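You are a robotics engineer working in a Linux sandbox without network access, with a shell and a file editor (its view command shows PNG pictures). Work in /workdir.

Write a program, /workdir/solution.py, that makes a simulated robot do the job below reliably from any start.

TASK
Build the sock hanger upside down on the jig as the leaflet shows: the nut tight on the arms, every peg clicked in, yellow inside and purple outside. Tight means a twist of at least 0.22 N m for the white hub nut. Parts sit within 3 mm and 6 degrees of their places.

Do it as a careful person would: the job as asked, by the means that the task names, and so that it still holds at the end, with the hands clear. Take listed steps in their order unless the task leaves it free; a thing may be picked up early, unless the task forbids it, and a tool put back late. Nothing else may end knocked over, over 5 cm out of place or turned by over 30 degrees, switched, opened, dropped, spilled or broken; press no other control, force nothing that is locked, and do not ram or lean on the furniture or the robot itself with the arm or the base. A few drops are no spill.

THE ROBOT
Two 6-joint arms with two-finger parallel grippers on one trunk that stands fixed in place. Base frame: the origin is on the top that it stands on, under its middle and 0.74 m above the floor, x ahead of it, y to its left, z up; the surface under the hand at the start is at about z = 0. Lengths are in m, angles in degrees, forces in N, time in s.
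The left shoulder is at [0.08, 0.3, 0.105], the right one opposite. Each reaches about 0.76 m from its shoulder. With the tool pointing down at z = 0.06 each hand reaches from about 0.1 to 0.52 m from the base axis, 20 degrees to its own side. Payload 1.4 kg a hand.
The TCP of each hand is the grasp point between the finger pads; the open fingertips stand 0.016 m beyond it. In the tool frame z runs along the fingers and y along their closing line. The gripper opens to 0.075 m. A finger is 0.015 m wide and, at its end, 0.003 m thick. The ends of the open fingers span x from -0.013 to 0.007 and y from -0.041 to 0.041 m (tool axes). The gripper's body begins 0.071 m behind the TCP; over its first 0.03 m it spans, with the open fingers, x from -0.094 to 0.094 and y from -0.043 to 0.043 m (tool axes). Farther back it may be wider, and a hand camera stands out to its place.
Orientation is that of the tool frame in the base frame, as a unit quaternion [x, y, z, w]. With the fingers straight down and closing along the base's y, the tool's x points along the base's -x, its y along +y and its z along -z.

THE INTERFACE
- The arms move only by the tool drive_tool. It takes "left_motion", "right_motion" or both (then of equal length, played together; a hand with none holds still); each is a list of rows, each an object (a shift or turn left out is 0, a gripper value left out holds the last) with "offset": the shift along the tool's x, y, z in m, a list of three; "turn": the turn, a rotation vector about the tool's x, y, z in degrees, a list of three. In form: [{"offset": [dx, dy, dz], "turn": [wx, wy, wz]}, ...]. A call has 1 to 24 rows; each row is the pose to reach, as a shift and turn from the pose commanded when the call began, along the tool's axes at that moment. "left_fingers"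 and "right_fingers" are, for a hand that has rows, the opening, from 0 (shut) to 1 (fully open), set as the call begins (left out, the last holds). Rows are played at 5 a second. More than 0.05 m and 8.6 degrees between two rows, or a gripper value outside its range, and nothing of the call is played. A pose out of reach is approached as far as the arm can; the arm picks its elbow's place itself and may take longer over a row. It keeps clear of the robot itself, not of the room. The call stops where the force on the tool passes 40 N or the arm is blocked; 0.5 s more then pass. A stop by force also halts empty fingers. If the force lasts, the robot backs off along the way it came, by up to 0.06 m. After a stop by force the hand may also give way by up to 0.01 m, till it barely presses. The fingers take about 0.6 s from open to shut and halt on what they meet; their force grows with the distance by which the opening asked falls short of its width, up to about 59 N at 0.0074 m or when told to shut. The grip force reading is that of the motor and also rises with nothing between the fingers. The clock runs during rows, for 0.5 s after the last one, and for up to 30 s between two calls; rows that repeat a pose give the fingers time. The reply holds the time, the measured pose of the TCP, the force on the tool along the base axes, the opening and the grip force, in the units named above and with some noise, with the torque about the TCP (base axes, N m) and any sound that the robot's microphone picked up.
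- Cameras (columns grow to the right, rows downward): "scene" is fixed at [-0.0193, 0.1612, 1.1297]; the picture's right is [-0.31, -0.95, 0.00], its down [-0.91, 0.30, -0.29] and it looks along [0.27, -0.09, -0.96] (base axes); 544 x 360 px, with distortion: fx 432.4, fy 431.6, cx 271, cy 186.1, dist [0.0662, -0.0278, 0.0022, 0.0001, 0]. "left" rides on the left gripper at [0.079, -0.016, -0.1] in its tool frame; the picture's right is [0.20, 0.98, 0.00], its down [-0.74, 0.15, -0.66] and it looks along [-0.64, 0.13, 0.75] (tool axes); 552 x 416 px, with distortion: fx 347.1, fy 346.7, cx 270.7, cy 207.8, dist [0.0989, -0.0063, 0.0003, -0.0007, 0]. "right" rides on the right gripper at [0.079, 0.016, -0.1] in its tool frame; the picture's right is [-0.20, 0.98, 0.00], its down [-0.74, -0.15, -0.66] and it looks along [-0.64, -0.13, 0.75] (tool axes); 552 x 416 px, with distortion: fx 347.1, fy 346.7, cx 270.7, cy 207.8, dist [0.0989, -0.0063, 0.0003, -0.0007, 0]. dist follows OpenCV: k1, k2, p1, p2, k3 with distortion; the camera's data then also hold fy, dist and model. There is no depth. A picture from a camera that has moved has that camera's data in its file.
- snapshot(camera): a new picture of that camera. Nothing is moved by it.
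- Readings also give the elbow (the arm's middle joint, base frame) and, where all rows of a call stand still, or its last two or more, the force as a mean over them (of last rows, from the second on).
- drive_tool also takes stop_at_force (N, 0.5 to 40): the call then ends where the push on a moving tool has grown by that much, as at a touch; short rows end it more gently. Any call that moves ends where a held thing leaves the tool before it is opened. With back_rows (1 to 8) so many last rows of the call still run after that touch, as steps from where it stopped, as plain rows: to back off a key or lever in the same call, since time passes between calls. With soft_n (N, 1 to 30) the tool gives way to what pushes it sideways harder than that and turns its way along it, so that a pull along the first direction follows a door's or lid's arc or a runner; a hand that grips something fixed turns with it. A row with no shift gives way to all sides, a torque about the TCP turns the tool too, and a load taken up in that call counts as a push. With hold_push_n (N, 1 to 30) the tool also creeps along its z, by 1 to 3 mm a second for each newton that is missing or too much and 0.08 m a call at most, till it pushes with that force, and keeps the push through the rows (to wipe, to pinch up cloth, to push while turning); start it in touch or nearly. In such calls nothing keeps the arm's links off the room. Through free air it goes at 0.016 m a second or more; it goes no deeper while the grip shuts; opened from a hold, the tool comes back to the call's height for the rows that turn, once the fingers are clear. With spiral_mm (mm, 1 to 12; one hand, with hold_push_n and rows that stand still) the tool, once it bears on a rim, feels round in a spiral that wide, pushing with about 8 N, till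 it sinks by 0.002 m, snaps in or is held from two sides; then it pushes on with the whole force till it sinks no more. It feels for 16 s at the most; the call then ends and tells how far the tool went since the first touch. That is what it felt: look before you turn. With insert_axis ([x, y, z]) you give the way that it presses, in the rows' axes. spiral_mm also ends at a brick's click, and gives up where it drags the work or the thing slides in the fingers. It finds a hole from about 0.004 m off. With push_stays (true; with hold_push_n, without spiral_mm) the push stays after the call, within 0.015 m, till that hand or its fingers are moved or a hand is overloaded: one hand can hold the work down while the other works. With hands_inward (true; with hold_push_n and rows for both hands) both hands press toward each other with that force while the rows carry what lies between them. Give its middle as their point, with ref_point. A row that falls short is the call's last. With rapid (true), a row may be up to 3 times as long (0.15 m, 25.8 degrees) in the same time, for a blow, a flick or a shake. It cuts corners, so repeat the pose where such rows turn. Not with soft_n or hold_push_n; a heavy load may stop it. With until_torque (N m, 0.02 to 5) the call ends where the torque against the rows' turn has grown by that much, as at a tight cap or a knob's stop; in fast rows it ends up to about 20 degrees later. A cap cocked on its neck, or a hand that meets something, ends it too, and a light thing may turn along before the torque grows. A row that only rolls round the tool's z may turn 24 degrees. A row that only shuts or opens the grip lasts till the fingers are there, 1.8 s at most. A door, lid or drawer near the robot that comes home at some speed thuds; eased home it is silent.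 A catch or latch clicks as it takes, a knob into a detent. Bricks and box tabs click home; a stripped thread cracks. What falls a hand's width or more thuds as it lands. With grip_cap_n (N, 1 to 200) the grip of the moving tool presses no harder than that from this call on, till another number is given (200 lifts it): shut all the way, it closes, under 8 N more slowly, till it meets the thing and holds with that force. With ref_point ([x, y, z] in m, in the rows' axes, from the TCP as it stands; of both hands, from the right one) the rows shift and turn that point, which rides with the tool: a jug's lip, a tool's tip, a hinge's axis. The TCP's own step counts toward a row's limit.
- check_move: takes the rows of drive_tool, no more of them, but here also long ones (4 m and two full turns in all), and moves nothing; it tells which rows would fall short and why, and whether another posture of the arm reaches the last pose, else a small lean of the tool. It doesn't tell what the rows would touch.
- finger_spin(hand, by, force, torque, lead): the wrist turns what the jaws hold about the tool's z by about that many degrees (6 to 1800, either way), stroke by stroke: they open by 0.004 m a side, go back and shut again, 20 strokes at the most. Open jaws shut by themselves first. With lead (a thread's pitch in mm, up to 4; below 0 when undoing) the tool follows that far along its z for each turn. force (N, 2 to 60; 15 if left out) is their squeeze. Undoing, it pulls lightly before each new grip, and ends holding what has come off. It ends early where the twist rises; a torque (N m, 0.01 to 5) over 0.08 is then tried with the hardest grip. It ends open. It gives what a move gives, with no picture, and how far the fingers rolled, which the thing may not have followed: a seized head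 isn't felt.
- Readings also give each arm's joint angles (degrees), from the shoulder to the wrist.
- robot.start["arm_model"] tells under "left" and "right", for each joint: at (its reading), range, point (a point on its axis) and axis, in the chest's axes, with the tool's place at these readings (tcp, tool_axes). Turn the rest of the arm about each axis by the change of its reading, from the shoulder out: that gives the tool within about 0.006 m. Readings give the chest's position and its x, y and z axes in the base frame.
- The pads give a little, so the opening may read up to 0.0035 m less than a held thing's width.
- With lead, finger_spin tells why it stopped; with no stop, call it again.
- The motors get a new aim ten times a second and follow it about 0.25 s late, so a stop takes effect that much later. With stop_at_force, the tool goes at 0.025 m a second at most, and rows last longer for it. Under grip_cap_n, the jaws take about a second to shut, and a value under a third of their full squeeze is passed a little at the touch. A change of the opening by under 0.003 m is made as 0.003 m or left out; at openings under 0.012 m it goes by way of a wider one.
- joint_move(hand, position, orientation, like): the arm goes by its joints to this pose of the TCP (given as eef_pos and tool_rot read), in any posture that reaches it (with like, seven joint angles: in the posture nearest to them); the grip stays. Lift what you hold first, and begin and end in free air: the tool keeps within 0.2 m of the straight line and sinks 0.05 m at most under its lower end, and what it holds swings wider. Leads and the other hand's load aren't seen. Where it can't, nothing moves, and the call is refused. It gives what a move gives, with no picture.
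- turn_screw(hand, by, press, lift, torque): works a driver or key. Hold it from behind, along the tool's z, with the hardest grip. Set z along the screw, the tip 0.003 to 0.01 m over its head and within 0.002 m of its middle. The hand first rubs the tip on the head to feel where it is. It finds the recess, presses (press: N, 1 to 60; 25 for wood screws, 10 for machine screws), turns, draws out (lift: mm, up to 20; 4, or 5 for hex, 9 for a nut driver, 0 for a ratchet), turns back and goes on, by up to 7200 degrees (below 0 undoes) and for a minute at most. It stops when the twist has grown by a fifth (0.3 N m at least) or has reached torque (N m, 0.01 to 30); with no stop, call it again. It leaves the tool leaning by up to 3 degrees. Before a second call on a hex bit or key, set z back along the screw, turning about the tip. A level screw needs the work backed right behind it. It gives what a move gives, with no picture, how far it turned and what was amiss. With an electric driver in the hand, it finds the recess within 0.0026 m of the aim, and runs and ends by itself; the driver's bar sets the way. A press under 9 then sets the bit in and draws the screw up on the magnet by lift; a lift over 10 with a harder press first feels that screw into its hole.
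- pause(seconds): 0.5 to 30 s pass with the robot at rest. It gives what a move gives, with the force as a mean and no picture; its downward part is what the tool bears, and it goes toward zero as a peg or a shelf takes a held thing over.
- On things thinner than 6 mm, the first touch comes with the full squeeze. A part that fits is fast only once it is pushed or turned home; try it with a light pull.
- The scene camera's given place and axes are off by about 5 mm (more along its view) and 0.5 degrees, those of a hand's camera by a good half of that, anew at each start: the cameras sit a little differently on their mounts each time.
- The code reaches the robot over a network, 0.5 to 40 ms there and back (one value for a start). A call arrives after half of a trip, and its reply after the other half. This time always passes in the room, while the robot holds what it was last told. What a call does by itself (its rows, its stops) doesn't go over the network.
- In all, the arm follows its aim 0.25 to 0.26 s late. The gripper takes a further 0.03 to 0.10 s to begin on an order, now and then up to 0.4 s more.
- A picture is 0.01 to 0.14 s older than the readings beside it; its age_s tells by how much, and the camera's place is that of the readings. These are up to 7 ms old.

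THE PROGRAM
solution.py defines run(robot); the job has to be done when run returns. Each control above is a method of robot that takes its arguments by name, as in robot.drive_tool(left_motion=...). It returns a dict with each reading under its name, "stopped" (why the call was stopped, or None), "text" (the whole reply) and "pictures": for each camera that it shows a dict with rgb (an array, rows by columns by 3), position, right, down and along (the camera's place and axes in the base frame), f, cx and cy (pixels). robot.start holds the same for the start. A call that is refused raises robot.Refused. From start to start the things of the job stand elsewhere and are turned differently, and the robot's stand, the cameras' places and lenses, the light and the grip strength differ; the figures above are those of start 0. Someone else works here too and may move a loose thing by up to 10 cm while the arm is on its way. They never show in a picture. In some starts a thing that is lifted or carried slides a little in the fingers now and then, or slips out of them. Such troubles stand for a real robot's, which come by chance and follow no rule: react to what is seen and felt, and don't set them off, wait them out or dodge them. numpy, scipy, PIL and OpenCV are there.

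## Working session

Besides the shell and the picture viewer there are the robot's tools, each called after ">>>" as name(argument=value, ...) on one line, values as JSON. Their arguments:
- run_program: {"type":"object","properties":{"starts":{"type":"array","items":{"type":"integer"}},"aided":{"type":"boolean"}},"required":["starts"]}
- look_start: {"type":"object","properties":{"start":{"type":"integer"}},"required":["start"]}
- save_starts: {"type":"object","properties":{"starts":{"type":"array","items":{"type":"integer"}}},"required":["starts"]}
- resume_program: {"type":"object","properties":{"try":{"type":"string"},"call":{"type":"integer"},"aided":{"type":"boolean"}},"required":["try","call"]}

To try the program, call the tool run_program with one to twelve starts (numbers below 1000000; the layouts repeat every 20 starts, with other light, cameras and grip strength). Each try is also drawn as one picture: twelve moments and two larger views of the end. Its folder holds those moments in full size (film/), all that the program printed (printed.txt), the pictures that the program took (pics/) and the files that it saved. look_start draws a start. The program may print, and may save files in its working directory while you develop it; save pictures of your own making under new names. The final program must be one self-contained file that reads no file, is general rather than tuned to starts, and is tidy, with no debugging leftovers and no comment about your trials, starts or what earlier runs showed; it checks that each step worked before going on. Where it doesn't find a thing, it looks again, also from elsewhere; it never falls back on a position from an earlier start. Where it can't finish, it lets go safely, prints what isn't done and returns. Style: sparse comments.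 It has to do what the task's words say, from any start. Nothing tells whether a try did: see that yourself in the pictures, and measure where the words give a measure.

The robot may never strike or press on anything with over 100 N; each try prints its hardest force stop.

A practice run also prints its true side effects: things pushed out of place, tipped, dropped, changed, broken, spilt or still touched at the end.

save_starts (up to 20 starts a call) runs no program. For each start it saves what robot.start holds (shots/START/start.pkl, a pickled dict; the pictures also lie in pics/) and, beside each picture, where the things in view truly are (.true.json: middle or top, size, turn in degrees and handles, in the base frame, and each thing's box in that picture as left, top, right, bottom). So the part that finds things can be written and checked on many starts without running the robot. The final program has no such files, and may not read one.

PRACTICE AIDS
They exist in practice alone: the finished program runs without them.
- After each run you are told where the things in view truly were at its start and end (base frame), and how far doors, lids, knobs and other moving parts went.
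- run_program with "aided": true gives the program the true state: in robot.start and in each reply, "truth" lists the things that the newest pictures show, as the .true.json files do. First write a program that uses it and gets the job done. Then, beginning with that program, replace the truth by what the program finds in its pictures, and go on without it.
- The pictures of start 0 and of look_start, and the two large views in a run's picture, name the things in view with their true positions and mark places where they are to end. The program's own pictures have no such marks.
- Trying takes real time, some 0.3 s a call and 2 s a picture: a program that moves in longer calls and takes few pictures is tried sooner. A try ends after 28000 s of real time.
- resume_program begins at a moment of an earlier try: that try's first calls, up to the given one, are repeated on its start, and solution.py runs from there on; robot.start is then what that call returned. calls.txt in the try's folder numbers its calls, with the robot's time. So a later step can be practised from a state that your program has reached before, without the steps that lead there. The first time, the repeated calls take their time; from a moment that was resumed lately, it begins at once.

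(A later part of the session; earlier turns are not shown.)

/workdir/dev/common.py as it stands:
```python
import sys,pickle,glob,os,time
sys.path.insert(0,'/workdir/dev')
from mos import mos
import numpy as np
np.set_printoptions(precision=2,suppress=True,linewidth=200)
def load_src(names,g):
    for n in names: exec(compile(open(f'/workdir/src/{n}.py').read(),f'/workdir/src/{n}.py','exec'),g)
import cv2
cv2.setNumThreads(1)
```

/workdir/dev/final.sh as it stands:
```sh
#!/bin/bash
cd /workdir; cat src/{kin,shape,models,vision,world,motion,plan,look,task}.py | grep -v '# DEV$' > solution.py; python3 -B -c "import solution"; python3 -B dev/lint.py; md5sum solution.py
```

```bash
cd /workdir && python3 dev/tl.py 120 1122 1560
```

```text
 3.0 1.7 2.5 [1125 l 220,109,130] 1.3 1.2 1.1 1.2 0.9 0.9 5.1 J 1.0 3.3 J [1137 r 277,-384,83] 1.0 5.1 J [1141 r 265,-312,49] 2.8 [1143 r 272,-317,41] 1.6 2.7 1.2 1.5 [1148 r 283,-322,27] 1.4 [1150 r 283,-322,38] 8.0 5.3 5.4 5.3 5.4 5.4 2.9 J [1159 r 337,164,146] 1.3 [1161 r 339,163,138] 2.9 2.7 1.8 2.5 [1166 r 342,164,133] 1.2 1.2 1.3 1.2 1.2 1.6 2.9 1.8 [1175 r 338,163,127] 2.5 9.1 5.3 5.4 5.3 5.4 5.3 5.4 5.3 5.4 5.3 5.4 5.3 2.6 J [1191 r 232,-206,80] 1.2 [1193 r 232,-206,73] 2.9 1.7 2.6 [1197 r 231,-208,54] 1.2 1.8 [1200 r 231,-226,78] 3.5 J 1.0 5.6 2.1 J [1207 l 223,-185,88] 2.8 [1209 l 222,-189,76] 1.6 2.7 1.1 1.6 1.1 1.8 5.6 2.2 J 1.0 2.7 J [1222 r 226,-238,101] 9.3 J 0.9 5.7 3.6 J [1229 l 209,-132,151] 1.0 6.2 2.1 J [1234 l 224,-201,73] 2.8 [1236 l 224,-207,58] 1.6 2.8 0.9 1.6 7.7 3.0 J [1244 l 205,404,35] 3.0 J [1247 l 206,405,32] 1.2 [1249 l 204,404,24] 2.8 1.1 1.4 1.7 [1254 l 200,395,49] 2.1 J 0.9 1.6 J [1260 l 219,373,92] 1.0 2.3 J [1264 l 211,422,39] 2.8 [1266 l 208,415,30] 1.6 2.8 1.1 1.6 [1271 l 203,406,15] 1.4 [1273 l 204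,406,26] 5.5 J [1276 l 334,173,148] 1.3 [1278 l 335,175,140] 2.8 1.8 2.6 [1282 l 338,174,131] 1.3 1.3 1.2 2.3 1.2 1.7 [1289 l 311,177,139] 1.3 1.8 J [1293 l 314,142,163] 3.5 J [1296 l 245,97,215] 2.1 J [1299 l 378,15,218] 1.8 J [1302 l 285,51,210] 4.0 J [1305 l 339,13,162] 4.5 J [1308 l 400,129,211] 1.1 3.5 J [1312 l 341,173,154] 2.9 [1314 l 344,174,142] 1.7 2.8 2.3 1.1 1.0 0.9 1.0 0.9 0.9 1.0 0.9 1.0 1.1 1.8 2.5 3.0 J [1332 l 288,146,205] 1.1 3.6 J [1336 l 326,174,154] 2.9 [1338 l 330,176,141] 1.7 2.8 2.3 1.0 0.9 0.9 1.0 1.0 1.2 1.7 1.1 J 1.9 1.8 J [1354 l 323,131,170] 1.1 2.5 J [1358 l 437,0,157] 2.8 [1360 l 442,-4,143] 1.6 2.8 2.3 1.1 1.0 0.9 1.0 0.9 1.0 0.9 1.0 0.9 1.2 1.7 1.2 J 2.0 2.8 J [1380 l 355,5,154] 1.2 3.6 J [1384 l 434,-6,156] 2.9 [1386 l 440,-9,144] 1.6 2.8 2.3 1.0 0.9 0.9 1.0 0.9 1.0 0.9 1.0 0.9 1.2 1.7 1.1 J 1.8 3.3 J [1406 l 379,15,214] 1.1 3.9 J [1410 l 432,-10,157] 2.9 [1412 l 439,-12,144] 1.7 2.7 2.4 0.9 1.0 0.9 1.0 0.9 0.9 1.0 0.9 1.0 1.1 1.8 1.1 J 1.9 3.3 J [1432 l 409,36,168] 1.1 2.7 J [1436 l 222,-13,154] 2.9 [1438 l 223,-14,144] 1.8 2.7 2.3 1.0 0.9 1.0 0.9 0.9 1.0 1.1 1.8 1.1 J 2.7 4.4 J [1455 l 219,13,209] 5.7 2.2 J 1.0 4.7 J [1462 r 332,-84,151] 2.9 [1464 r 335,-85,137] 1.7 2.7 2.4 0.9 1.0 0.9 0.9 1.0 0.9 1.0 0.9 1.2 1.7 1.2 J 2.7 2.3 J [1483 r 320,-52,202] 1.1 2.8 J [1487 r 322,-82,150] 2.8 [1489 r 330,-86,138] 1.7 2.7 2.6 0.9 1.0 0.9 1.0 0.9 0.9 1.0 1.1 1.8 1.3 J 2.6 1.4 J [1507 r 305,-46,151] 1.1 2.1 J [1511 r 333,-85,150] 2.9 [1513 r 339,-85,138] 1.7 2.8 2.3 1.0 0.9 0.9 1.0 0.9 1.0 1.3 1.8 2.9 4.7 J [1528 r 327,-67,200] 5.9 1.1 J 1.0 4.5 J [1535 l 442,121,154] 2.9 [1537 l 444,117,141] 1.7 2.8 2.3 0.9 1.0 0.9 1.0 0.9 1.2 1.7 1.1 J 2.5 4.4 J [1553 l 402,130,208] 3.5 J 0.9 5.6 J [1559 r 327,-84,152] 2.9
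```

```bash
cd /workdir && cat > dev/pv.py <<'E'
import sys,glob,os,numpy as np,cv2
d='/workdir/runs/%s_start%s'%tuple(sys.argv[1].split(':'))
L=[l.split() for l in open(d+'/calls.txt')]
P=sorted((f for f in glob.glob(d+'/pics/*.png') if '/000_' not in f),key=lambda f:int(os.path.basename(f).split('_')[0]))
PIC=dict(zip([int(l[0]) for l in L if l[3]=='snapshot'],P))
ns=[]
for a in sys.argv[2:]:
    if '-' in a: lo,hi=map(int,a.split('-')); ns+=[n for n in PIC if lo<=n<=hi]
    else: ns.append(int(a))
ims=[]
for n in ns:
    im=cv2.imread(PIC[n]); cv2.putText(im,str(n),(5,25),0,.8,(0,0,255),2); ims.append(im)
c=3 if len(ims)>4 or len(ims)==3 else 2
while len(ims)%c: ims.append(ims[0]*0)
cv2.imwrite('/workdir/v/a.png',np.vstack([np.hstack(ims[k:k+c]) for k in range(0,len(ims),c)]))
E
python3 dev/pv.py 034:120 1125 1143 1150 1161 1166 1175 1193 1200 1222; grep -n "force\|stopped" runs/033_start84/trace.txt | cut -c1-300 | head
```

```text
575:[595]    l 998.8 tcp [388.06  52.85 110.59] lag [ 3.45  1.23 -4.11] F [0.7, -0.4, 0.6] M [0.0, 0.0, -0.03] w 0.0325 14.8 stopped in row 11 (left hand): the torque grew by the amount asked; the commanded pose is now the measured one {'stopped in row 11 (left hand)': 'the torque grew by the amount
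820:[835]    r 1337 tcp [500.87 -12.9  123.16] lag [-47.92 -42.84 -93.31] F [4.1, 2.6, 2.5] M [0.04, -0.02, 0.05] w 0.015 60.4 stopped in row 3 (right hand): the force on the tool passed its limit at 40 N (the readings are from after the stop); the commanded pose is now the measured one {'heard': 's
```

View /workdir/v/a.png

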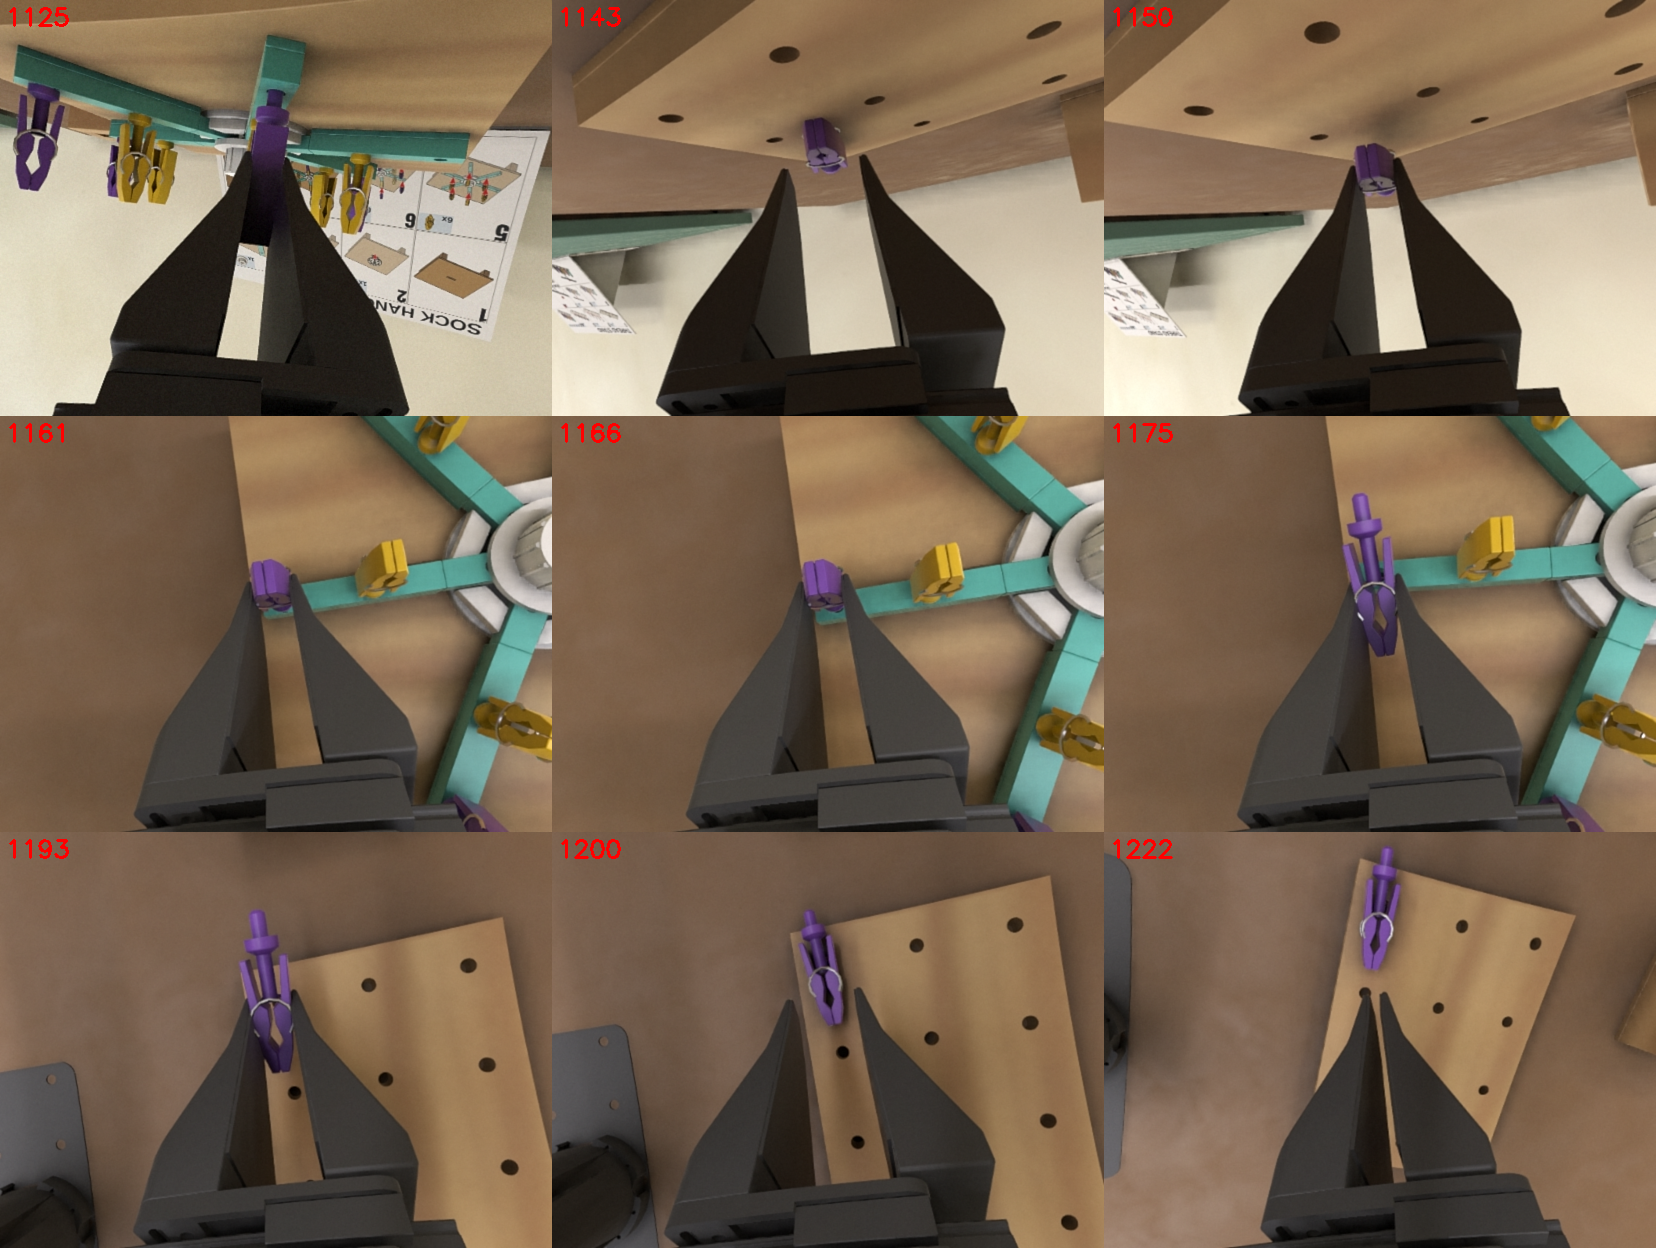

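```bash
cd /workdir
cat > solution.py <<'E'
import pickle
def run(robot):
    r = robot.start
    print(r.get("stopped"), r.get("heard"), r["right_eef_pos"], r["right_ft_force"], r["right_gripper_width"])
    s = robot.snapshot(camera="right")
    for t in s.get("truth", []):
        if "purple" in str(t) or ("arm" in str(t)): print(str(t)[:200])
E
grep -h "click" runs/02[789]_start*/trace.txt runs/033_start*/trace.txt | awk '{print $3,$4}' | sort -n | uniq -c; grep -H "SETBACK" runs/02[789]_start*/trace.txt runs/03[03]_start*/trace.txt | grep -v "can't be reached\|not found" | cut -c1-220 | sed 's/runs\///; s/.trace.txt//' | head -50
```

```text
      2 10.5 1
    134 15 1
    123 19.5 1
     27 24 1
      7 28.5 0
      1 33 0
      1 37.5 0
027_start32:[256] SETBACK the grip on the arm failed ['install', 'pick']
027_start36:[962] SETBACK the fingers did not get round the purple peg ['install', 'pick']
028_start43:[738] SETBACK the yellow peg does not go in ['install', 'set_down']
028_start43:[803] SETBACK the yellow peg does not go in ['install', 'set_down']
028_start48:[758] SETBACK the yellow peg does not go in ['install', 'set_down']
028_start50:[695] SETBACK the yellow peg does not go in ['install', 'set_down']
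029_start66:[345] SETBACK the grip on the arm failed ['install', 'pick']
030_start101:[129] SETBACK the hub slipped out ['install', 'set_down', 'hover', 'travel', 'play']
030_start101:[205] SETBACK the hub slipped out ['install', 'set_down', 'hover', 'travel', 'play']
030_start101:[359] SETBACK the arm slipped out ['install', 'set_down', 'hover', 'travel', 'play']
030_start101:[418] SETBACK the arm slipped out ['install', 'set_down', 'hover', 'travel', 'play']
030_start101:[753] SETBACK out of reach ['install', 'make_reachable', 'drag', 'slide', 'trace', 'joints_for']
030_start101:[1443] SETBACK the yellow peg does not stay as it is put ['install']
030_start101:[1629] SETBACK the yellow peg does not stay as it is put ['install']
030_start101:[1817] SETBACK the yellow peg does not stay as it is put ['install']
030_start101:[1947] SETBACK the grip on the purple peg failed ['install', 'pick']
030_start101:[1973] SETBACK the grip on the purple peg failed ['install', 'pick']
030_start101:[2112] SETBACK the grip on the purple peg failed ['install', 'pick']
030_start101:[2131] SETBACK the grip on the purple peg failed ['install', 'pick']
030_start101:[2151] SETBACK the grip on the purple peg failed ['install', 'pick']
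030_start101:[2170] SETBACK the grip on the purple peg failed ['install', 'pick']
030_start103:[729] SETBACK the yellow peg slipped out ['install', 'set_down', 'hover', 'travel', 'play']
030_start103:[818] SETBACK the grip on the yellow peg failed ['install', 'pick']
030_start103:[890] SETBACK the yellow peg slipped out ['install', 'set_down', 'hover', 'travel', 'play']
030_start103:[940] SETBACK the yellow peg slipped out ['install', 'set_down', 'hover', 'travel', 'play']
030_start103:[1103] SETBACK DROP ['install', 'set_down', 'hover', 'travel', 'play']
030_start104:[450] SETBACK the nut slipped out ['install', 'set_down', 'hover', 'travel', 'play']
030_start104:[801] SETBACK the nut does not stay as it is put ['install']
030_start111:[257] SETBACK the arm slipped out ['install', 'set_down', 'hover', 'travel', 'play']
030_start111:[947] SETBACK the purple peg slipped out ['install', 'set_down', 'hover', 'travel', 'play']
030_start111:[967] SETBACK the purple peg slipped out ['install', 'set_down', 'hover', 'travel', 'play']
030_start111:[987] SETBACK the purple peg slipped out ['install', 'set_down', 'hover', 'travel', 'play']
030_start117:[870] SETBACK the purple peg slipped out ['install', 'set_down', 'hover', 'travel', 'play']
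030_start117:[894] SETBACK the purple peg slipped out ['install', 'set_down', 'hover', 'travel', 'play']
030_start117:[1039] SETBACK the purple peg slipped out ['install', 'set_down', 'hover', 'travel', 'play']
030_start117:[1093] SETBACK the purple peg slipped out ['install', 'set_down', 'hover', 'travel', 'play']
030_start118:[366] SETBACK the arm slipped out ['install', 'set_down', 'hover', 'travel', 'play']
030_start118:[419] SETBACK the arm slipped out ['install', 'set_down', 'hover', 'travel', 'play']
030_start118:[735] SETBACK the arm does not go in ['install', 'set_down']
030_start118:[805] SETBACK the arm does not go in ['install', 'set_down']
030_start118:[848] SETBACK the grip on the arm failed ['install', 'pick']
030_start118:[1000] SETBACK the arm does not go in ['install', 'set_down']
030_start118:[1055] SETBACK the arm sits askew ['install', 'set_down', 'confirm']
030_start118:[1136] SETBACK the arm does not go in ['install', 'set_down']
030_start118:[1137] SETBACK the arm slipped out ['install', 'set_down', 'hover', 'travel', 'play']
033_start78:[444] SETBACK the grip on the arm failed ['install', 'pick']
033_start86:[321] SETBACK the grip on the arm failed ['install', 'pick']
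033_start86:[406] SETBACK the grip on the arm failed ['install', 'pick']
033_start86:[468] SETBACK the arm sits askew ['install', 'set_down', 'confirm']
033_start89:[207] SETBACK the hub slipped out ['install', 'set_down', 'hover', 'travel', 'play']
```

>>> resume_program(try="034_start120", call=1172, aided=true)

```text
start 120: the program ran to its end; ended at 1959 s after 1 calls; force stops 1, the hardest at 174 N; side effects: dryer peg purple is still touched; picture: runs/035_start120/film.png
truly, at the start (base frame, m): hanger hub middle [0.376, -0.387, 0.029], turned 163.0 degrees; hanger arm middle [0.1, 0.109, 0.008], turned 26.0 degrees; hanger arm middle [0.329, 0.235, 0.008], turned 178.0 degrees; hanger arm middle [0.3, 0.304, 0.008], turned -22.0 degrees; hanger arm middle [0.316, 0.483, 0.008], turned 88.0 degrees; hanger arm middle [0.494, 0.342, 0.008], turned -86.0 degrees; yellow hanger peg middle [0.275, -0.24, 0.037], turned -90.0 degrees; yellow hanger peg middle [0.227, -0.29, 0.037], turned -90.0 degrees; yellow hanger peg middle [0.275, -0.34, 0.037], turned -90.0 degrees; yellow hanger peg middle [0.323, -0.24, 0.037], turned -90.0 degrees; yellow hanger peg middle [0.323, -0.29, 0.037], turned -90.0 degrees; purple hanger peg middle [0.227, -0.24, 0.037], turned -90.0 degrees; purple hanger peg middle [0.227, -0.34, 0.037], turned -90.0 degrees; purple hanger peg middle [0.275, -0.19, 0.037], turned -90.0 degrees; purple hanger peg middle [0.275, -0.29, 0.037], turned -90.0 degrees; purple hanger peg middle [0.323, -0.19, 0.037], turned -90.0 degrees
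truly, at the end (base frame, m): hanger hub middle [0.34, 0.05, 0.062], turned 88.0 degrees; hanger arm middle [0.345, 0.127, 0.078], turned 85.0 degrees; hanger arm middle [0.275, 0.09, 0.078], turned 149.0 degrees; hanger arm middle [0.34, -0.027, 0.078], turned -88.0 degrees; hanger arm middle [0.407, 0.012, 0.078], turned -27.0 degrees; hanger arm middle [0.273, 0.012, 0.078], turned -151.0 degrees; hanger arm middle [0.407, 0.088, 0.078], turned 31.0 degrees; white hub nut middle [0.34, 0.05, 0.096], turned 111.0 degrees; yellow hanger peg middle [0.345, 0.13, 0.107], turned -95.0 degrees; yellow hanger peg middle [0.27, 0.011, 0.106], turned -150.0 degrees; yellow hanger peg middle [0.272, 0.092, 0.106], turned -31.0 degrees; yellow hanger peg middle [0.41, 0.011, 0.106], turned -26.0 degrees; yellow hanger peg middle [0.409, 0.09, 0.106], turned -148.0 degrees; yellow hanger peg middle [0.34, -0.031, 0.106], turned -88.0 degrees; purple hanger peg middle [0.449, 0.113, 0.106], turned 31.0 degrees; purple hanger peg middle [0.233, 0.115, 0.107], turned -31.0 degrees
stopped in row 3 (right hand): the arm was blocked; the commanded pose is now the measured one None [0.3197, 0.1633, 0.0948] [-0.4, -2.1, -1.3] 0.0151
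{'name': 'hanger arm', 'centre': [0.345, 0.127, 0.078], 'size': [0.123, 0.014, 0.015], 'yaw': 85.0, 'tilt': 0, 'foot_top_z': [0.07, 0.085]}
{'name': 'hanger arm', 'centre': [0.275, 0.09, 0.078], 'size': [0.123, 0.014, 0.015], 'yaw': 149.0, 'tilt': 0, 'foot_top_z': [0.07, 0.085]}
{'name': 'hanger arm', 'centre': [0.34, -0.027, 0.078], 'size': [0.123, 0.014, 0.015], 'yaw': -88.0, 'tilt': 0, 'foot_top_z': [0.07, 0.085]}
{'name': 'hanger arm', 'centre': [0.407, 0.012, 0.078], 'size': [0.123, 0.014, 0.015], 'yaw': -27.0, 'tilt': 0, 'foot_top_z': [0.07, 0.085]}
{'name': 'hanger arm', 'centre': [0.273, 0.012, 0.078], 'size': [0.123, 0.014, 0.015], 'yaw': -151.0, 'tilt': 0, 'foot_top_z': [0.07, 0.085]}
{'name': 'hanger arm', 'centre': [0.407, 0.088, 0.078], 'size': [0.123, 0.014, 0.015], 'yaw': 31.0, 'tilt': 0, 'foot_top_z': [0.07, 0.085]}
{'name': 'purple hanger peg', 'centre': [0.449, 0.113, 0.106], 'size': [0.017, 0.013, 0.062], 'yaw': 31.0, 'tilt': 0, 'foot_top_z': [0.076, 0.137]}
{'name': 'purple hanger peg', 'centre': [0.233, 0.115, 0.107], 'size': [0.017, 0.013, 0.062], 'yaw': -31.0, 'tilt': 1, 'foot_top_z': [0.076, 0.138]}
```

```bash
cd /workdir
cat > solution.py <<'E'
def run(robot):
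    r = robot.start
    print(r["text"][:900])
    s = robot.snapshot(camera="left")
E
```

```text
(no output)
```

>>> resume_program(try="034_start120", call=1131, aided=true)

```text
start 120: the program ran to its end; ended at 1872 s after 1 calls; force stops 1, the hardest at 174 N; side effects: none; picture: runs/036_start120/film.png
truly, at the start (base frame, m): hanger hub middle [0.376, -0.387, 0.029], turned 163.0 degrees; hanger arm middle [0.1, 0.109, 0.008], turned 26.0 degrees; hanger arm middle [0.329, 0.235, 0.008], turned 178.0 degrees; hanger arm middle [0.3, 0.304, 0.008], turned -22.0 degrees; hanger arm middle [0.316, 0.483, 0.008], turned 88.0 degrees; hanger arm middle [0.494, 0.342, 0.008], turned -86.0 degrees; yellow hanger peg middle [0.275, -0.24, 0.037], turned -90.0 degrees; yellow hanger peg middle [0.227, -0.29, 0.037], turned -90.0 degrees; yellow hanger peg middle [0.275, -0.34, 0.037], turned -90.0 degrees; yellow hanger peg middle [0.323, -0.24, 0.037], turned -90.0 degrees; yellow hanger peg middle [0.323, -0.29, 0.037], turned -90.0 degrees; purple hanger peg middle [0.227, -0.24, 0.037], turned -90.0 degrees; purple hanger peg middle [0.227, -0.34, 0.037], turned -90.0 degrees; purple hanger peg middle [0.275, -0.19, 0.037], turned -90.0 degrees; purple hanger peg middle [0.275, -0.29, 0.037], turned -90.0 degrees; purple hanger peg middle [0.323, -0.19, 0.037], turned -90.0 degrees
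truly, at the end (base frame, m): hanger hub middle [0.341, 0.049, 0.062], turned 90.0 degrees; hanger arm middle [0.341, 0.126, 0.078], turned 90.0 degrees; hanger arm middle [0.274, 0.088, 0.078], turned 150.0 degrees; hanger arm middle [0.343, -0.028, 0.078], turned -87.0 degrees; hanger arm middle [0.409, 0.014, 0.078], turned -26.0 degrees; hanger arm middle [0.274, 0.01, 0.078], turned -149.0 degrees; hanger arm middle [0.406, 0.089, 0.078], turned 32.0 degrees; white hub nut middle [0.341, 0.05, 0.096], turned 112.0 degrees; yellow hanger peg middle [0.272, 0.008, 0.106], turned -148.0 degrees; yellow hanger peg middle [0.272, 0.09, 0.106], turned -30.0 degrees; yellow hanger peg middle [0.412, 0.012, 0.106], turned -24.0 degrees; yellow hanger peg middle [0.409, 0.091, 0.106], turned -147.0 degrees; yellow hanger peg middle [0.343, -0.031, 0.106], turned -86.0 degrees; purple hanger peg middle [0.448, 0.115, 0.106], turned 33.0 degrees; purple hanger peg middle [0.232, 0.112, 0.107], turned -30.0 degrees; purple hanger peg middle [0.232, -0.015, 0.107], turned -148.0 degrees
clock: 1871.9
left_eef_pos: [0.2054, 0.1243, 0.093]
left_tool_rot: [0.262, 0.898, -0.073, 0.345]
left_ft_force: [-0.7, 1.4, 1.5]
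left_mean force: [-2.04, 0.87, 18.02]
left_moment: [-0.06, -0.04, 0.04]
left_gripper_width: 0.0211
left_grip_force: 0.1
left_joint angles: [61.9, -35.7, 0.0, 142.3, 37.2, 111.5, 22.2]
left_elbow: [-0.003, 0.4181, 0.319]
right_eef_pos: [0.222, -0.4937, 0.2046]
right_tool_rot: [0.413, 0.885, -0.092, 0.195]
right_ft_force: [0.5, -0.3, 0.2]
right_mean force: [-0.01, -0.06, 0.1]
right_moment: [-0.02, 0.01, -0.03]
right_gripper_width: 0.0211
right_grip_force: 0.1
right_joint angles: [-50.0, -14.8, 0.0, 99.9, 70.0, 90.1, 0.0]
right_elbow: [0.0288, -0.263, 0.3601]
left joints allow a turn about the tool's z of: [160.0, -100.0]
chest position: [-0.0001, -0.0002, 0.1052]
chest axes: [[1.0, 0.0, 0.0], [0.0, 1.0, 0.0], [0.0, 0.0, 1.0]]
stops so far: 1, the hardest at 174 N
```

```bash
cd /workdir && cat runs/036_start120/printed.txt | tail -3
cat > solution.py <<'E'
def run(robot):
    r = robot.start
    print("\n".join(l for l in r["text"].split("\n") if not l.startswith(("right", "chest"))))
    print(r["stopped"])
E
```

```text
chest position: [-0.0001, -0.0002, 0.1052]
chest axes: [[1.0, 0.0, 0.0], [0.0, 1.0, 0.0], [0.0, 0.0, 1.0]]
stops so far: 1, the hardest at 174 N
```

>>> resume_program(try="034_start120", call=1130)

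```text
start 120: the program ran to its end; ended at 1871 s after 0 calls; force stops 0; side effects: dryer peg purple is still touched; picture: runs/037_start120/film.png
truly, at the start (base frame, m): hanger hub middle [0.376, -0.387, 0.029], turned 163.0 degrees; hanger arm middle [0.1, 0.109, 0.008], turned 26.0 degrees; hanger arm middle [0.329, 0.235, 0.008], turned 178.0 degrees; hanger arm middle [0.3, 0.304, 0.008], turned -22.0 degrees; hanger arm middle [0.316, 0.483, 0.008], turned 88.0 degrees; hanger arm middle [0.494, 0.342, 0.008], turned -86.0 degrees; yellow hanger peg middle [0.275, -0.24, 0.037], turned -90.0 degrees; yellow hanger peg middle [0.227, -0.29, 0.037], turned -90.0 degrees; yellow hanger peg middle [0.275, -0.34, 0.037], turned -90.0 degrees; yellow hanger peg middle [0.323, -0.24, 0.037], turned -90.0 degrees; yellow hanger peg middle [0.323, -0.29, 0.037], turned -90.0 degrees; purple hanger peg middle [0.227, -0.24, 0.037], turned -90.0 degrees; purple hanger peg middle [0.227, -0.34, 0.037], turned -90.0 degrees; purple hanger peg middle [0.275, -0.19, 0.037], turned -90.0 degrees; purple hanger peg middle [0.275, -0.29, 0.037], turned -90.0 degrees; purple hanger peg middle [0.323, -0.19, 0.037], turned -90.0 degrees
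truly, at the end (base frame, m): hanger arm middle [0.274, 0.088, 0.077], turned 151.0 degrees; hanger arm middle [0.343, -0.028, 0.078], turned -87.0 degrees; hanger arm middle [0.409, 0.014, 0.078], turned -26.0 degrees; hanger arm middle [0.274, 0.01, 0.078], turned -149.0 degrees; hanger arm middle [0.406, 0.089, 0.078], turned 33.0 degrees; yellow hanger peg middle [0.271, 0.089, 0.106], turned -29.0 degrees; yellow hanger peg middle [0.412, 0.012, 0.106], turned -24.0 degrees; yellow hanger peg middle [0.409, 0.091, 0.106], turned -147.0 degrees; yellow hanger peg middle [0.343, -0.031, 0.106], turned -86.0 degrees; purple hanger peg middle [0.447, 0.116, 0.106], turned 33.0 degrees; purple hanger peg middle [0.232, 0.111, 0.106], turned -29.0 degrees; purple hanger peg middle [0.453, -0.008, 0.107], turned 155.0 degrees; purple hanger peg middle [0.345, -0.077, 0.106], turned -86.0 degrees; purple hanger peg middle [0.296, -0.328, 0.022], turned -118.0 degrees; leaflet middle [0.662, 0.069, 0.133], turned -89.0 degrees
clock: 1871.0
left_eef_pos: [0.214, 0.1103, 0.1146]
left_tool_rot: [0.248, 0.885, -0.108, 0.379]
left_ft_force: [-0.7, -0.8, 17.2]
left_moment: [-0.22, -0.28, 0.02]
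left_gripper_width: 0.0111
left_grip_force: 58.9
left_joint angles: [61.6, -37.3, 0.0, 140.8, 34.2, 111.3, 22.0]
left_elbow: [-0.0069, 0.4231, 0.3151]
left hand out of reach, approached as far as the arm can: row 2 (row 2: the arm would meet the robot's body; short by 0.008 m and 2.0 degrees)
left joints allow a turn about the tool's z of: [0.0, -100.0]
None
```

```bash
cd /workdir
cat > solution.py <<'E'
def show(t, r):
    print(t, r["clock"], r["left_eef_pos"], r["left_ft_force"], r.get("left_mean force"), r["stopped"], [ (k, r[k]) for k in r if "reach" in k])
def run(robot):
    r = robot.pause(seconds=0.5); show("pause", r)
    for k in range(3):
        try:
            r = robot.joint_move(hand="left", position=r["left_eef_pos"], orientation=r["left_tool_rot"], like=r["left_joint angles"]); show("jm", r)
        except robot.Refused as e: print("refused", e)
        r = robot.drive_tool(left_motion=[{}, {}]); show("still", r)
    r = robot.drive_tool(left_motion=[{}, {}], left_fingers=0.28); show("open", r)
E
for d in runs/02[789]_start* runs/033_start*; do [ -f $d/trace.txt ] && echo $d $(grep -h "click" $d/trace.txt | awk '{printf "%s%s ", $3, ($4==1?"":"!")}'); done; grep -H "out of reach" runs/02[5789]_start*/trace.txt runs/03[03]_start*/trace.txt | sed 's/runs\///; s/.trace.txt//' | sed 's/lag.*F \[/F [/; s/M \[.*can.: //' | cut -c1-220 | head -20
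```

```text
runs/027_start23
runs/027_start28
runs/027_start30
runs/027_start31 19.5 15 19.5 19.5 19.5 19.5 15 24 15 19.5 19.5 19.5
runs/027_start32 15 15 15 19.5 15 19.5 19.5 19.5 15 19.5 19.5 19.5
runs/027_start33
runs/027_start34
runs/027_start35
runs/027_start36 19.5 19.5 15 28.5! 15 19.5 15 15 15 19.5 15 15 24
runs/027_start37
runs/027_start38
runs/027_start39 15 19.5 19.5 15 15 15 19.5 15 19.5 19.5 19.5 19.5
runs/028_start43 15 15 28.5! 24 19.5 19.5 28.5! 19.5 15 19.5 24 15 19.5 15
runs/028_start48 19.5 19.5 28.5! 24 15 19.5 19.5 19.5 15 15 24 15 15
runs/028_start50 19.5 28.5! 37.5! 33! 15 24 24 19.5 15 19.5 19.5 15 19.5 24 19.5
runs/028_start53 15 15 19.5 10.5 24 15 19.5 10.5 15 15 19.5 15
runs/028_start54 19.5 19.5 28.5! 15 15 15 24 28.5! 15 15 24 15 19.5 19.5
runs/028_start55 19.5 19.5 15 19.5 19.5 15 24 19.5 24 15 24 19.5
runs/028_start57 15 19.5 19.5 15 15 19.5 19.5 19.5 24 19.5
runs/028_start58 19.5 15 19.5 15 19.5 19.5 24 19.5 24 15 15 15
runs/029_start60 19.5 24 19.5 19.5 19.5 19.5 15 15 19.5 19.5 19.5 19.5
runs/029_start62 19.5 15 15 15 15 15 19.5 19.5 19.5 19.5 19.5 19.5
runs/029_start65 15 19.5 15 19.5 24 15 19.5 15 15 15 15 15
runs/029_start66 15 19.5 15 15 15 19.5 19.5 15 19.5 15 19.5 19.5
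runs/029_start67 15 15 15 24 15 15 15 19.5 19.5 15 15 15
runs/029_start69 15 15 24 19.5 19.5 19.5 15 15 15 15 19.5 15
runs/033_start77 19.5 15 15 19.5 15 15 15 15 15 15 19.5 15
runs/033_start78 19.5 19.5 15 19.5 19.5 15 15 19.5 15 15 19.5 15
runs/033_start81 15 19.5 19.5 24 15 19.5 15 15 15 15 15 19.5
runs/033_start84 15 19.5 19.5 15 15 24 19.5 24 15 15 15 15
runs/033_start86 19.5 19.5 15 19.5 15 15 19.5 19.5 15 15 15 24
runs/033_start89 15 19.5 19.5 19.5 24 15 19.5 15 15 15 19.5 15
025_start20:[1073] SETBACK out of reach ['install', 'set_down', 'slide', 'trace', 'joints_for']
025_start26:[489] SETBACK out of reach ['install', 'make_reachable', 'drag', 'slide', 'trace', 'joints_for']
025_start29:[905]    l 1650 tcp [  83.66 -142.91   21.74] F [0.0, 1.6, -0.5] "row 2 (row 2: the arm would meet the robot's body; short by 0.003 m and 0.0 degrees)"}
025_start29:[907] SETBACK left hand out of reach, approached as far as the arm can ['install', 'pick', 'settle', 'play']
025_start29:[942]    l 1715 tcp [ 139.28 -189.92   26.92] F [0.7, -5.9, 2.3] "row 4 (row 4: the arm would meet the robot's body; short by 0.003 m and 0.0 degrees)"}
025_start29:[944] SETBACK left hand out of reach, approached as far as the arm can ['install', 'pick', 'slide', 'trace', 'play']
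025_start29:[956]    l 1732 tcp [ 142.17 -189.22   23.86] F [-0.3, 6.1, -0.3] "row 2 (row 2: the arm would meet the robot's body; short by 0.005 m and 1.0 degrees)"}
025_start29:[958] SETBACK left hand out of reach, approached as far as the arm can ['install', 'pick', 'settle', 'play']
030_start101:[753] SETBACK out of reach ['install', 'make_reachable', 'drag', 'slide', 'trace', 'joints_for']
033_start86:[1112]    l 1803 tcp [321.16 217.49 114.29] F [0.8, -1.3, 20.7] "row 3 (row 3: the arm would meet the robot's body; short by 0.005 m and 1.0 degrees)", 'heard': 'snap'}
033_start86:[1114]    l 1805 tcp [291.43 228.15  83.98] F [2.7, -0.9, 13.6] "row 1 (row 1: the arm would meet the robot's body; short by 0.021 m and 5.0 degrees)"}
```

>>> resume_program(try="034_start120", call=1130)

```text
start 120: the program ran to its end; ended at 1878 s after 8 calls; force stops 0; side effects: none; picture: runs/038_start120/film.png
truly, at the start (base frame, m): hanger hub middle [0.376, -0.387, 0.029], turned 163.0 degrees; hanger arm middle [0.1, 0.109, 0.008], turned 26.0 degrees; hanger arm middle [0.329, 0.235, 0.008], turned 178.0 degrees; hanger arm middle [0.3, 0.304, 0.008], turned -22.0 degrees; hanger arm middle [0.316, 0.483, 0.008], turned 88.0 degrees; hanger arm middle [0.494, 0.342, 0.008], turned -86.0 degrees; yellow hanger peg middle [0.275, -0.24, 0.037], turned -90.0 degrees; yellow hanger peg middle [0.227, -0.29, 0.037], turned -90.0 degrees; yellow hanger peg middle [0.275, -0.34, 0.037], turned -90.0 degrees; yellow hanger peg middle [0.323, -0.24, 0.037], turned -90.0 degrees; yellow hanger peg middle [0.323, -0.29, 0.037], turned -90.0 degrees; purple hanger peg middle [0.227, -0.24, 0.037], turned -90.0 degrees; purple hanger peg middle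 [0.227, -0.34, 0.037], turned -90.0 degrees; purple hanger peg middle [0.275, -0.19, 0.037], turned -90.0 degrees; purple hanger peg middle [0.275, -0.29, 0.037], turned -90.0 degrees; purple hanger peg middle [0.323, -0.19, 0.037], turned -90.0 degrees
truly, at the end (base frame, m): hanger hub middle [0.341, 0.049, 0.062], turned 90.0 degrees; hanger arm middle [0.341, 0.126, 0.078], turned 90.0 degrees; hanger arm middle [0.274, 0.087, 0.078], turned 151.0 degrees; hanger arm middle [0.343, -0.028, 0.078], turned -87.0 degrees; hanger arm middle [0.409, 0.014, 0.078], turned -26.0 degrees; hanger arm middle [0.274, 0.01, 0.078], turned -149.0 degrees; hanger arm middle [0.406, 0.089, 0.078], turned 33.0 degrees; white hub nut middle [0.341, 0.049, 0.096], turned 112.0 degrees; yellow hanger peg middle [0.341, 0.129, 0.106], turned -90.0 degrees; yellow hanger peg middle [0.272, 0.008, 0.106], turned -148.0 degrees; yellow hanger peg middle [0.271, 0.089, 0.106], turned -29.0 degrees; yellow hanger peg middle [0.412, 0.012, 0.106], turned -24.0 degrees; yellow hanger peg middle [0.409, 0.091, 0.106], turned -147.0 degrees; yellow hanger peg middle [0.343, -0.031, 0.106], turned -86.0 degrees; purple hanger peg middle [0.448, 0.116, 0.106], turned 33.0 degrees; purple hanger peg middle [0.232, 0.111, 0.107], turned -29.0 degrees
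pause 1872.1 [0.214, 0.1103, 0.1146] [0.3, -2.3, 18.1] [-0.29, -1.44, 17.73] None []
jm 1872.9 [0.2196, 0.1086, 0.1238] [-1.4, 0.7, 0.4] None None []
still 1873.8 [0.2192, 0.1083, 0.1238] [-0.7, 0.8, 3.4] [-0.48, 1.17, 3.11] None []
jm 1874.6 [0.2198, 0.1087, 0.1245] [1.3, 0.2, 0.2] None None []
still 1875.5 [0.2199, 0.1087, 0.1244] [-0.2, 0.1, 0.1] [0.34, -0.27, 0.53] None []
jm 1876.3 [0.2207, 0.1093, 0.1244] [-0.7, -1.0, 0.3] None None []
still 1877.2 [0.2207, 0.1093, 0.1244] [0.0, 0.7, -0.2] [-0.52, 0.18, -0.19] None []
open 1878.4 [0.2203, 0.1089, 0.1244] [-0.5, 0.4, -0.2] [0.34, 0.7, -0.3] None []
```

```bash
cd /workdir && cp final_a.py solution.py
cat dev/off.py | head -50; sed -n 1,140p src/world.py
```

```text
# offline helpers on the real sources
from common import *
import json
NOTES=[]
def note(*a): NOTES.append(a)
DEV={}
load_src([n for n in 'kin shape models vision world motion plan look task'.split() if os.path.exists(f'/workdir/src/{n}.py')],globals())
def draw(w,view,scale=1.0,things=None):
    im=cv2.resize(np.uint8(view.image.clip(0,255))[...,::-1],None,fx=scale,fy=scale,interpolation=cv2.INTER_CUBIC)
    for t in (things or w.present()+view.hand.parts[:2]):
        e=w.edges(view,t,t.pose)
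        for u in view.project(apply(t.pose,e.points)): cv2.circle(im,tuple((((u+.5)*scale-.5)*16).astype(int).tolist()),13,(0,0,255),-1,cv2.LINE_AA,4)
    return im
def truths(L):
    tr={}
    for e in L:
        for t in (e.get('truth') or e['r'].get('truth') or []): tr[(t['name'],tuple(t['centre']))]=t
    return list(tr.values())
def load_views(path,tags=None):
    L=pickle.load(open(path,'rb')); b=Belief(); H={h:Linkage(b,h) for h in SIDE}; w=World(b); H['left'].other,H['right'].other=H['right'],H['left']; views=[]; NOTES.clear()
    for e in L:
        for h in H: H[h].read(e['r'])
        if e['kind']=='start': views+=[View(e['r']['pictures'][h],H[h]) for h in H]
        if e['kind']=='snap' and (not tags or e['tag'] in tags): views.append(View(e['pic'],H[e['h']]))
    views.sort(key=lambda v:v.hand.side); return L,H,w,views
def table_frame(st):
    tr=json.load(open(f'/workdir/shots/{st%20}/pics/000_scene.true.json'))['things']
    p0=[t for t in tr if 'yellow' in t['name']][0]; c=p0['centre'][:2] if st%20!=5 else (.177,-.14)
    return flat(*c,0,p0['yaw']+90)@flat(0.048,-0.075,0,0)
def shownotes(views,start=0,skip=()):
    last=None
    for n in NOTES[start:]:
        if n[0] in('fit','found') and str(n[2])[-3:] not in skip:
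            if n[1] is not last: print('\n',views.index(n[1]),end=': '); last=n[1]
            print(f"{str(n[2])[:3]} {n[3].score*100:.0f} r{n[5]:.0f} x{n[6]:.0f}" if n[0]=='fit' else 'NEW',end='|')
    print()
def rundir(a):
    a=str(a)
    return sorted(glob.glob(f'/workdir/runs/*{a.split(":")[0]}_start{a.split(":")[1]}' if ':' in a else f'/workdir/runs/*_start{a}'))[-1]
def loadlog(a): return pickle.load(open(rundir(a)+'/log.pkl','rb'))
class FakeRobot:
    Refused=KeyError
    def __init__(s,r): s.start=r
def unpack(p): return dict(p,rgb=cv2.imdecode(p['rgb'],1))
def restore(L,k):
    """world, hand and view as they were after snapshot k"""
    e=L[k]; side=e['kw']['camera']; r=next(x['r'] for x in L[k::-1] if 'r' in x and 'clock' in x['r'] and side+'_eef_pos' in x['r'])
    w=World(Belief()); H=[Hand(FakeRobot(r),w,s) for s in SIDE]; H[0].other,H[1].other=H[1],H[0]; h=H[side=='right']; st=e.get('state')
    if st:
        w.belief.cov*=1e-4


# ------------------------------------------------------- what is known where

Posture = namedtuple("Posture", "joints slack opening")

CAMERA_MOUNT = {
    "left": pose(rotation(np.radians((-34.36, -27.97, 74.7))), (0.079, -0.016, -0.1)),
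    "right": pose(rotation(np.radians((-29.4, -36.2, 96.85))), (0.079, 0.016, -0.1))}
DRIFT = np.array([0.045, 0.03, 0.02, 0.035, 0.05, 0.03])
USUAL_JOINTS = np.array([0.0, 26.0, 75.0, 80.0, 90.0, 0.0])
SPOTS = np.mgrid[-0.05:0.8:0.015, -0.9:0.9:0.015, 0:1].reshape(3, -1).T
LAYERS = np.array([0.014, 0.066])
SLIP = spread(3, 0.1, 3, 0.3, 8, 0.3)
SLIPS = [pose(about((0, 1, 0), turn), (x, 0, z)) for turn in (0, 15, -15, 35, -35)
         for x in (0, 0.008, -0.008) for z in (0, 0.008)]


class Setback(Exception):
    """A step did not work out."""


class Stale(Setback):
    """A plan no longer fits what is seen."""


class Belief:
    """One Kalman filter over the arms' geometry and the poses of all things."""

    def __init__(self):
        self.nodes, self.cov = [], np.zeros((0, 0))

    def enrol(self, node, size):
        self.nodes.append(node)
        self.cov = np.pad(self.cov, (0, size))
        return slice(len(self.cov) - size, len(self.cov))

    def reset(self, node, cov):
        self.cov[node.slot] = self.cov[:, node.slot] = 0
        self.cov[node.slot, node.slot] = cov

    def relative(self, thing, camera):
        """Sensitivity and covariance of a thing's pose as a camera sees it."""
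        H = adjoint(inv(thing.pose)) @ (thing.jacobian() - camera.jacobian())
        return H, H @ self.cov @ H.T + thing.kind.noise

    def update(self, H, cov, step, narrowed):
        gain = np.linalg.solve(cov, H @ self.cov).T
        self.cov -= gain @ (cov - narrowed) @ gain.T
        self.cov = (self.cov + self.cov.T) / 2
        change = gain @ step
        for node in self.nodes:
            if node.known:
                node.correct(change[node.slot])


class Node:
    """An uncertain pose that rides on its parent's."""

    def __init__(self, belief, size=6):
        self.belief, self.slot = belief, belief.enrol(self, size)
        self.parent = self.local = None

    @property
    def known(self):
        return self.local is not None

    @property
    def pose(self):
        if not self.known:
            raise Setback(f"the {self} is lost")
        return self.parent.pose @ self.local if self.parent else self.local

    def put(self, T, cov, axes=None, parent=None):
        self.parent, self.local = parent, inv(parent.pose) @ T if parent else T
        self.belief.reset(self, 0)
        self.loosen(cov, axes)

    def hand_to(self, parent):
        """Let it ride on another parent from where it is."""
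        T, cov = self.pose, self.belief.cov
        H = adjoint(inv(T)) @ (self.jacobian() - parent.jacobian())
        cov[self.slot] = H @ cov
        cov[:, self.slot] = cov @ H.T
        self.parent, self.local = parent, inv(parent.pose) @ T

    def loosen(self, cov, axes=None):
        A = np.eye(6) if axes is None else adjoint(inv(self.pose) @ axes)
        self.belief.cov[self.slot, self.slot] += A @ cov @ A.T

    def jacobian(self):
        J = self.parent.jacobian() if self.parent else np.zeros((6, len(self.belief.cov)))
        J[:, self.slot] = self.own_jacobian()
        return J

    def own_jacobian(self):
        return adjoint(self.pose)

    def correct(self, change):
        self.local = nudged(self.local, change)


class Thing(Node):
    def __init__(self, belief, kind, colour):
        super().__init__(belief)
        self.kind, self.colour = kind, colour
        self.edge_colour = colour if kind.marks is kind.shape else None
        self.seen_in = self.held_in = self.seat = self.last_place = None
        self.share = self.clearest = 0.0

    def __str__(self):
        return f"{self.colour} peg" if self.kind is PEG else self.kind.name

    @property
    def centre(self):
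        return apply(self.pose, self.kind.shape.centre)

    @property
    def top(self):
        return np.append(self.centre[:2], apply(self.pose, self.kind.shape.corners)[:, 2].max())

    @property
    def loose(self):
        return self.known and not self.seat and not isinstance(self.parent, Linkage)

    def lay(self, T, shift, turn):
        """Take it to rest at T, give or take a shift (mm) and a turn on its support."""
        self.put(T, self.kind.play)
        self.loosen(spread(shift, shift, 0.1, 0.05, 0.05, turn), pose(None, self.centre))

    def relabel(self, twin):
        A, cov = adjoint(inv(twin)), self.belief.cov
        self.local = self.local @ twin
        cov[self.slot] = A @ cov[self.slot]
        cov[:, self.slot] = cov[:, self.slot] @ A.T

    def unsettle(self, shift):
        if isinstance(self.parent, Thing):
            return self.parent.unsettle(shift / 2)
        turn = math.degrees(shift / 1000 / self.kind.shape.radius)
```

```bash
cd /workdir && python3 dev/pv.py 034:120 120 126 131 147 326 331
```

```text
(no output)
```

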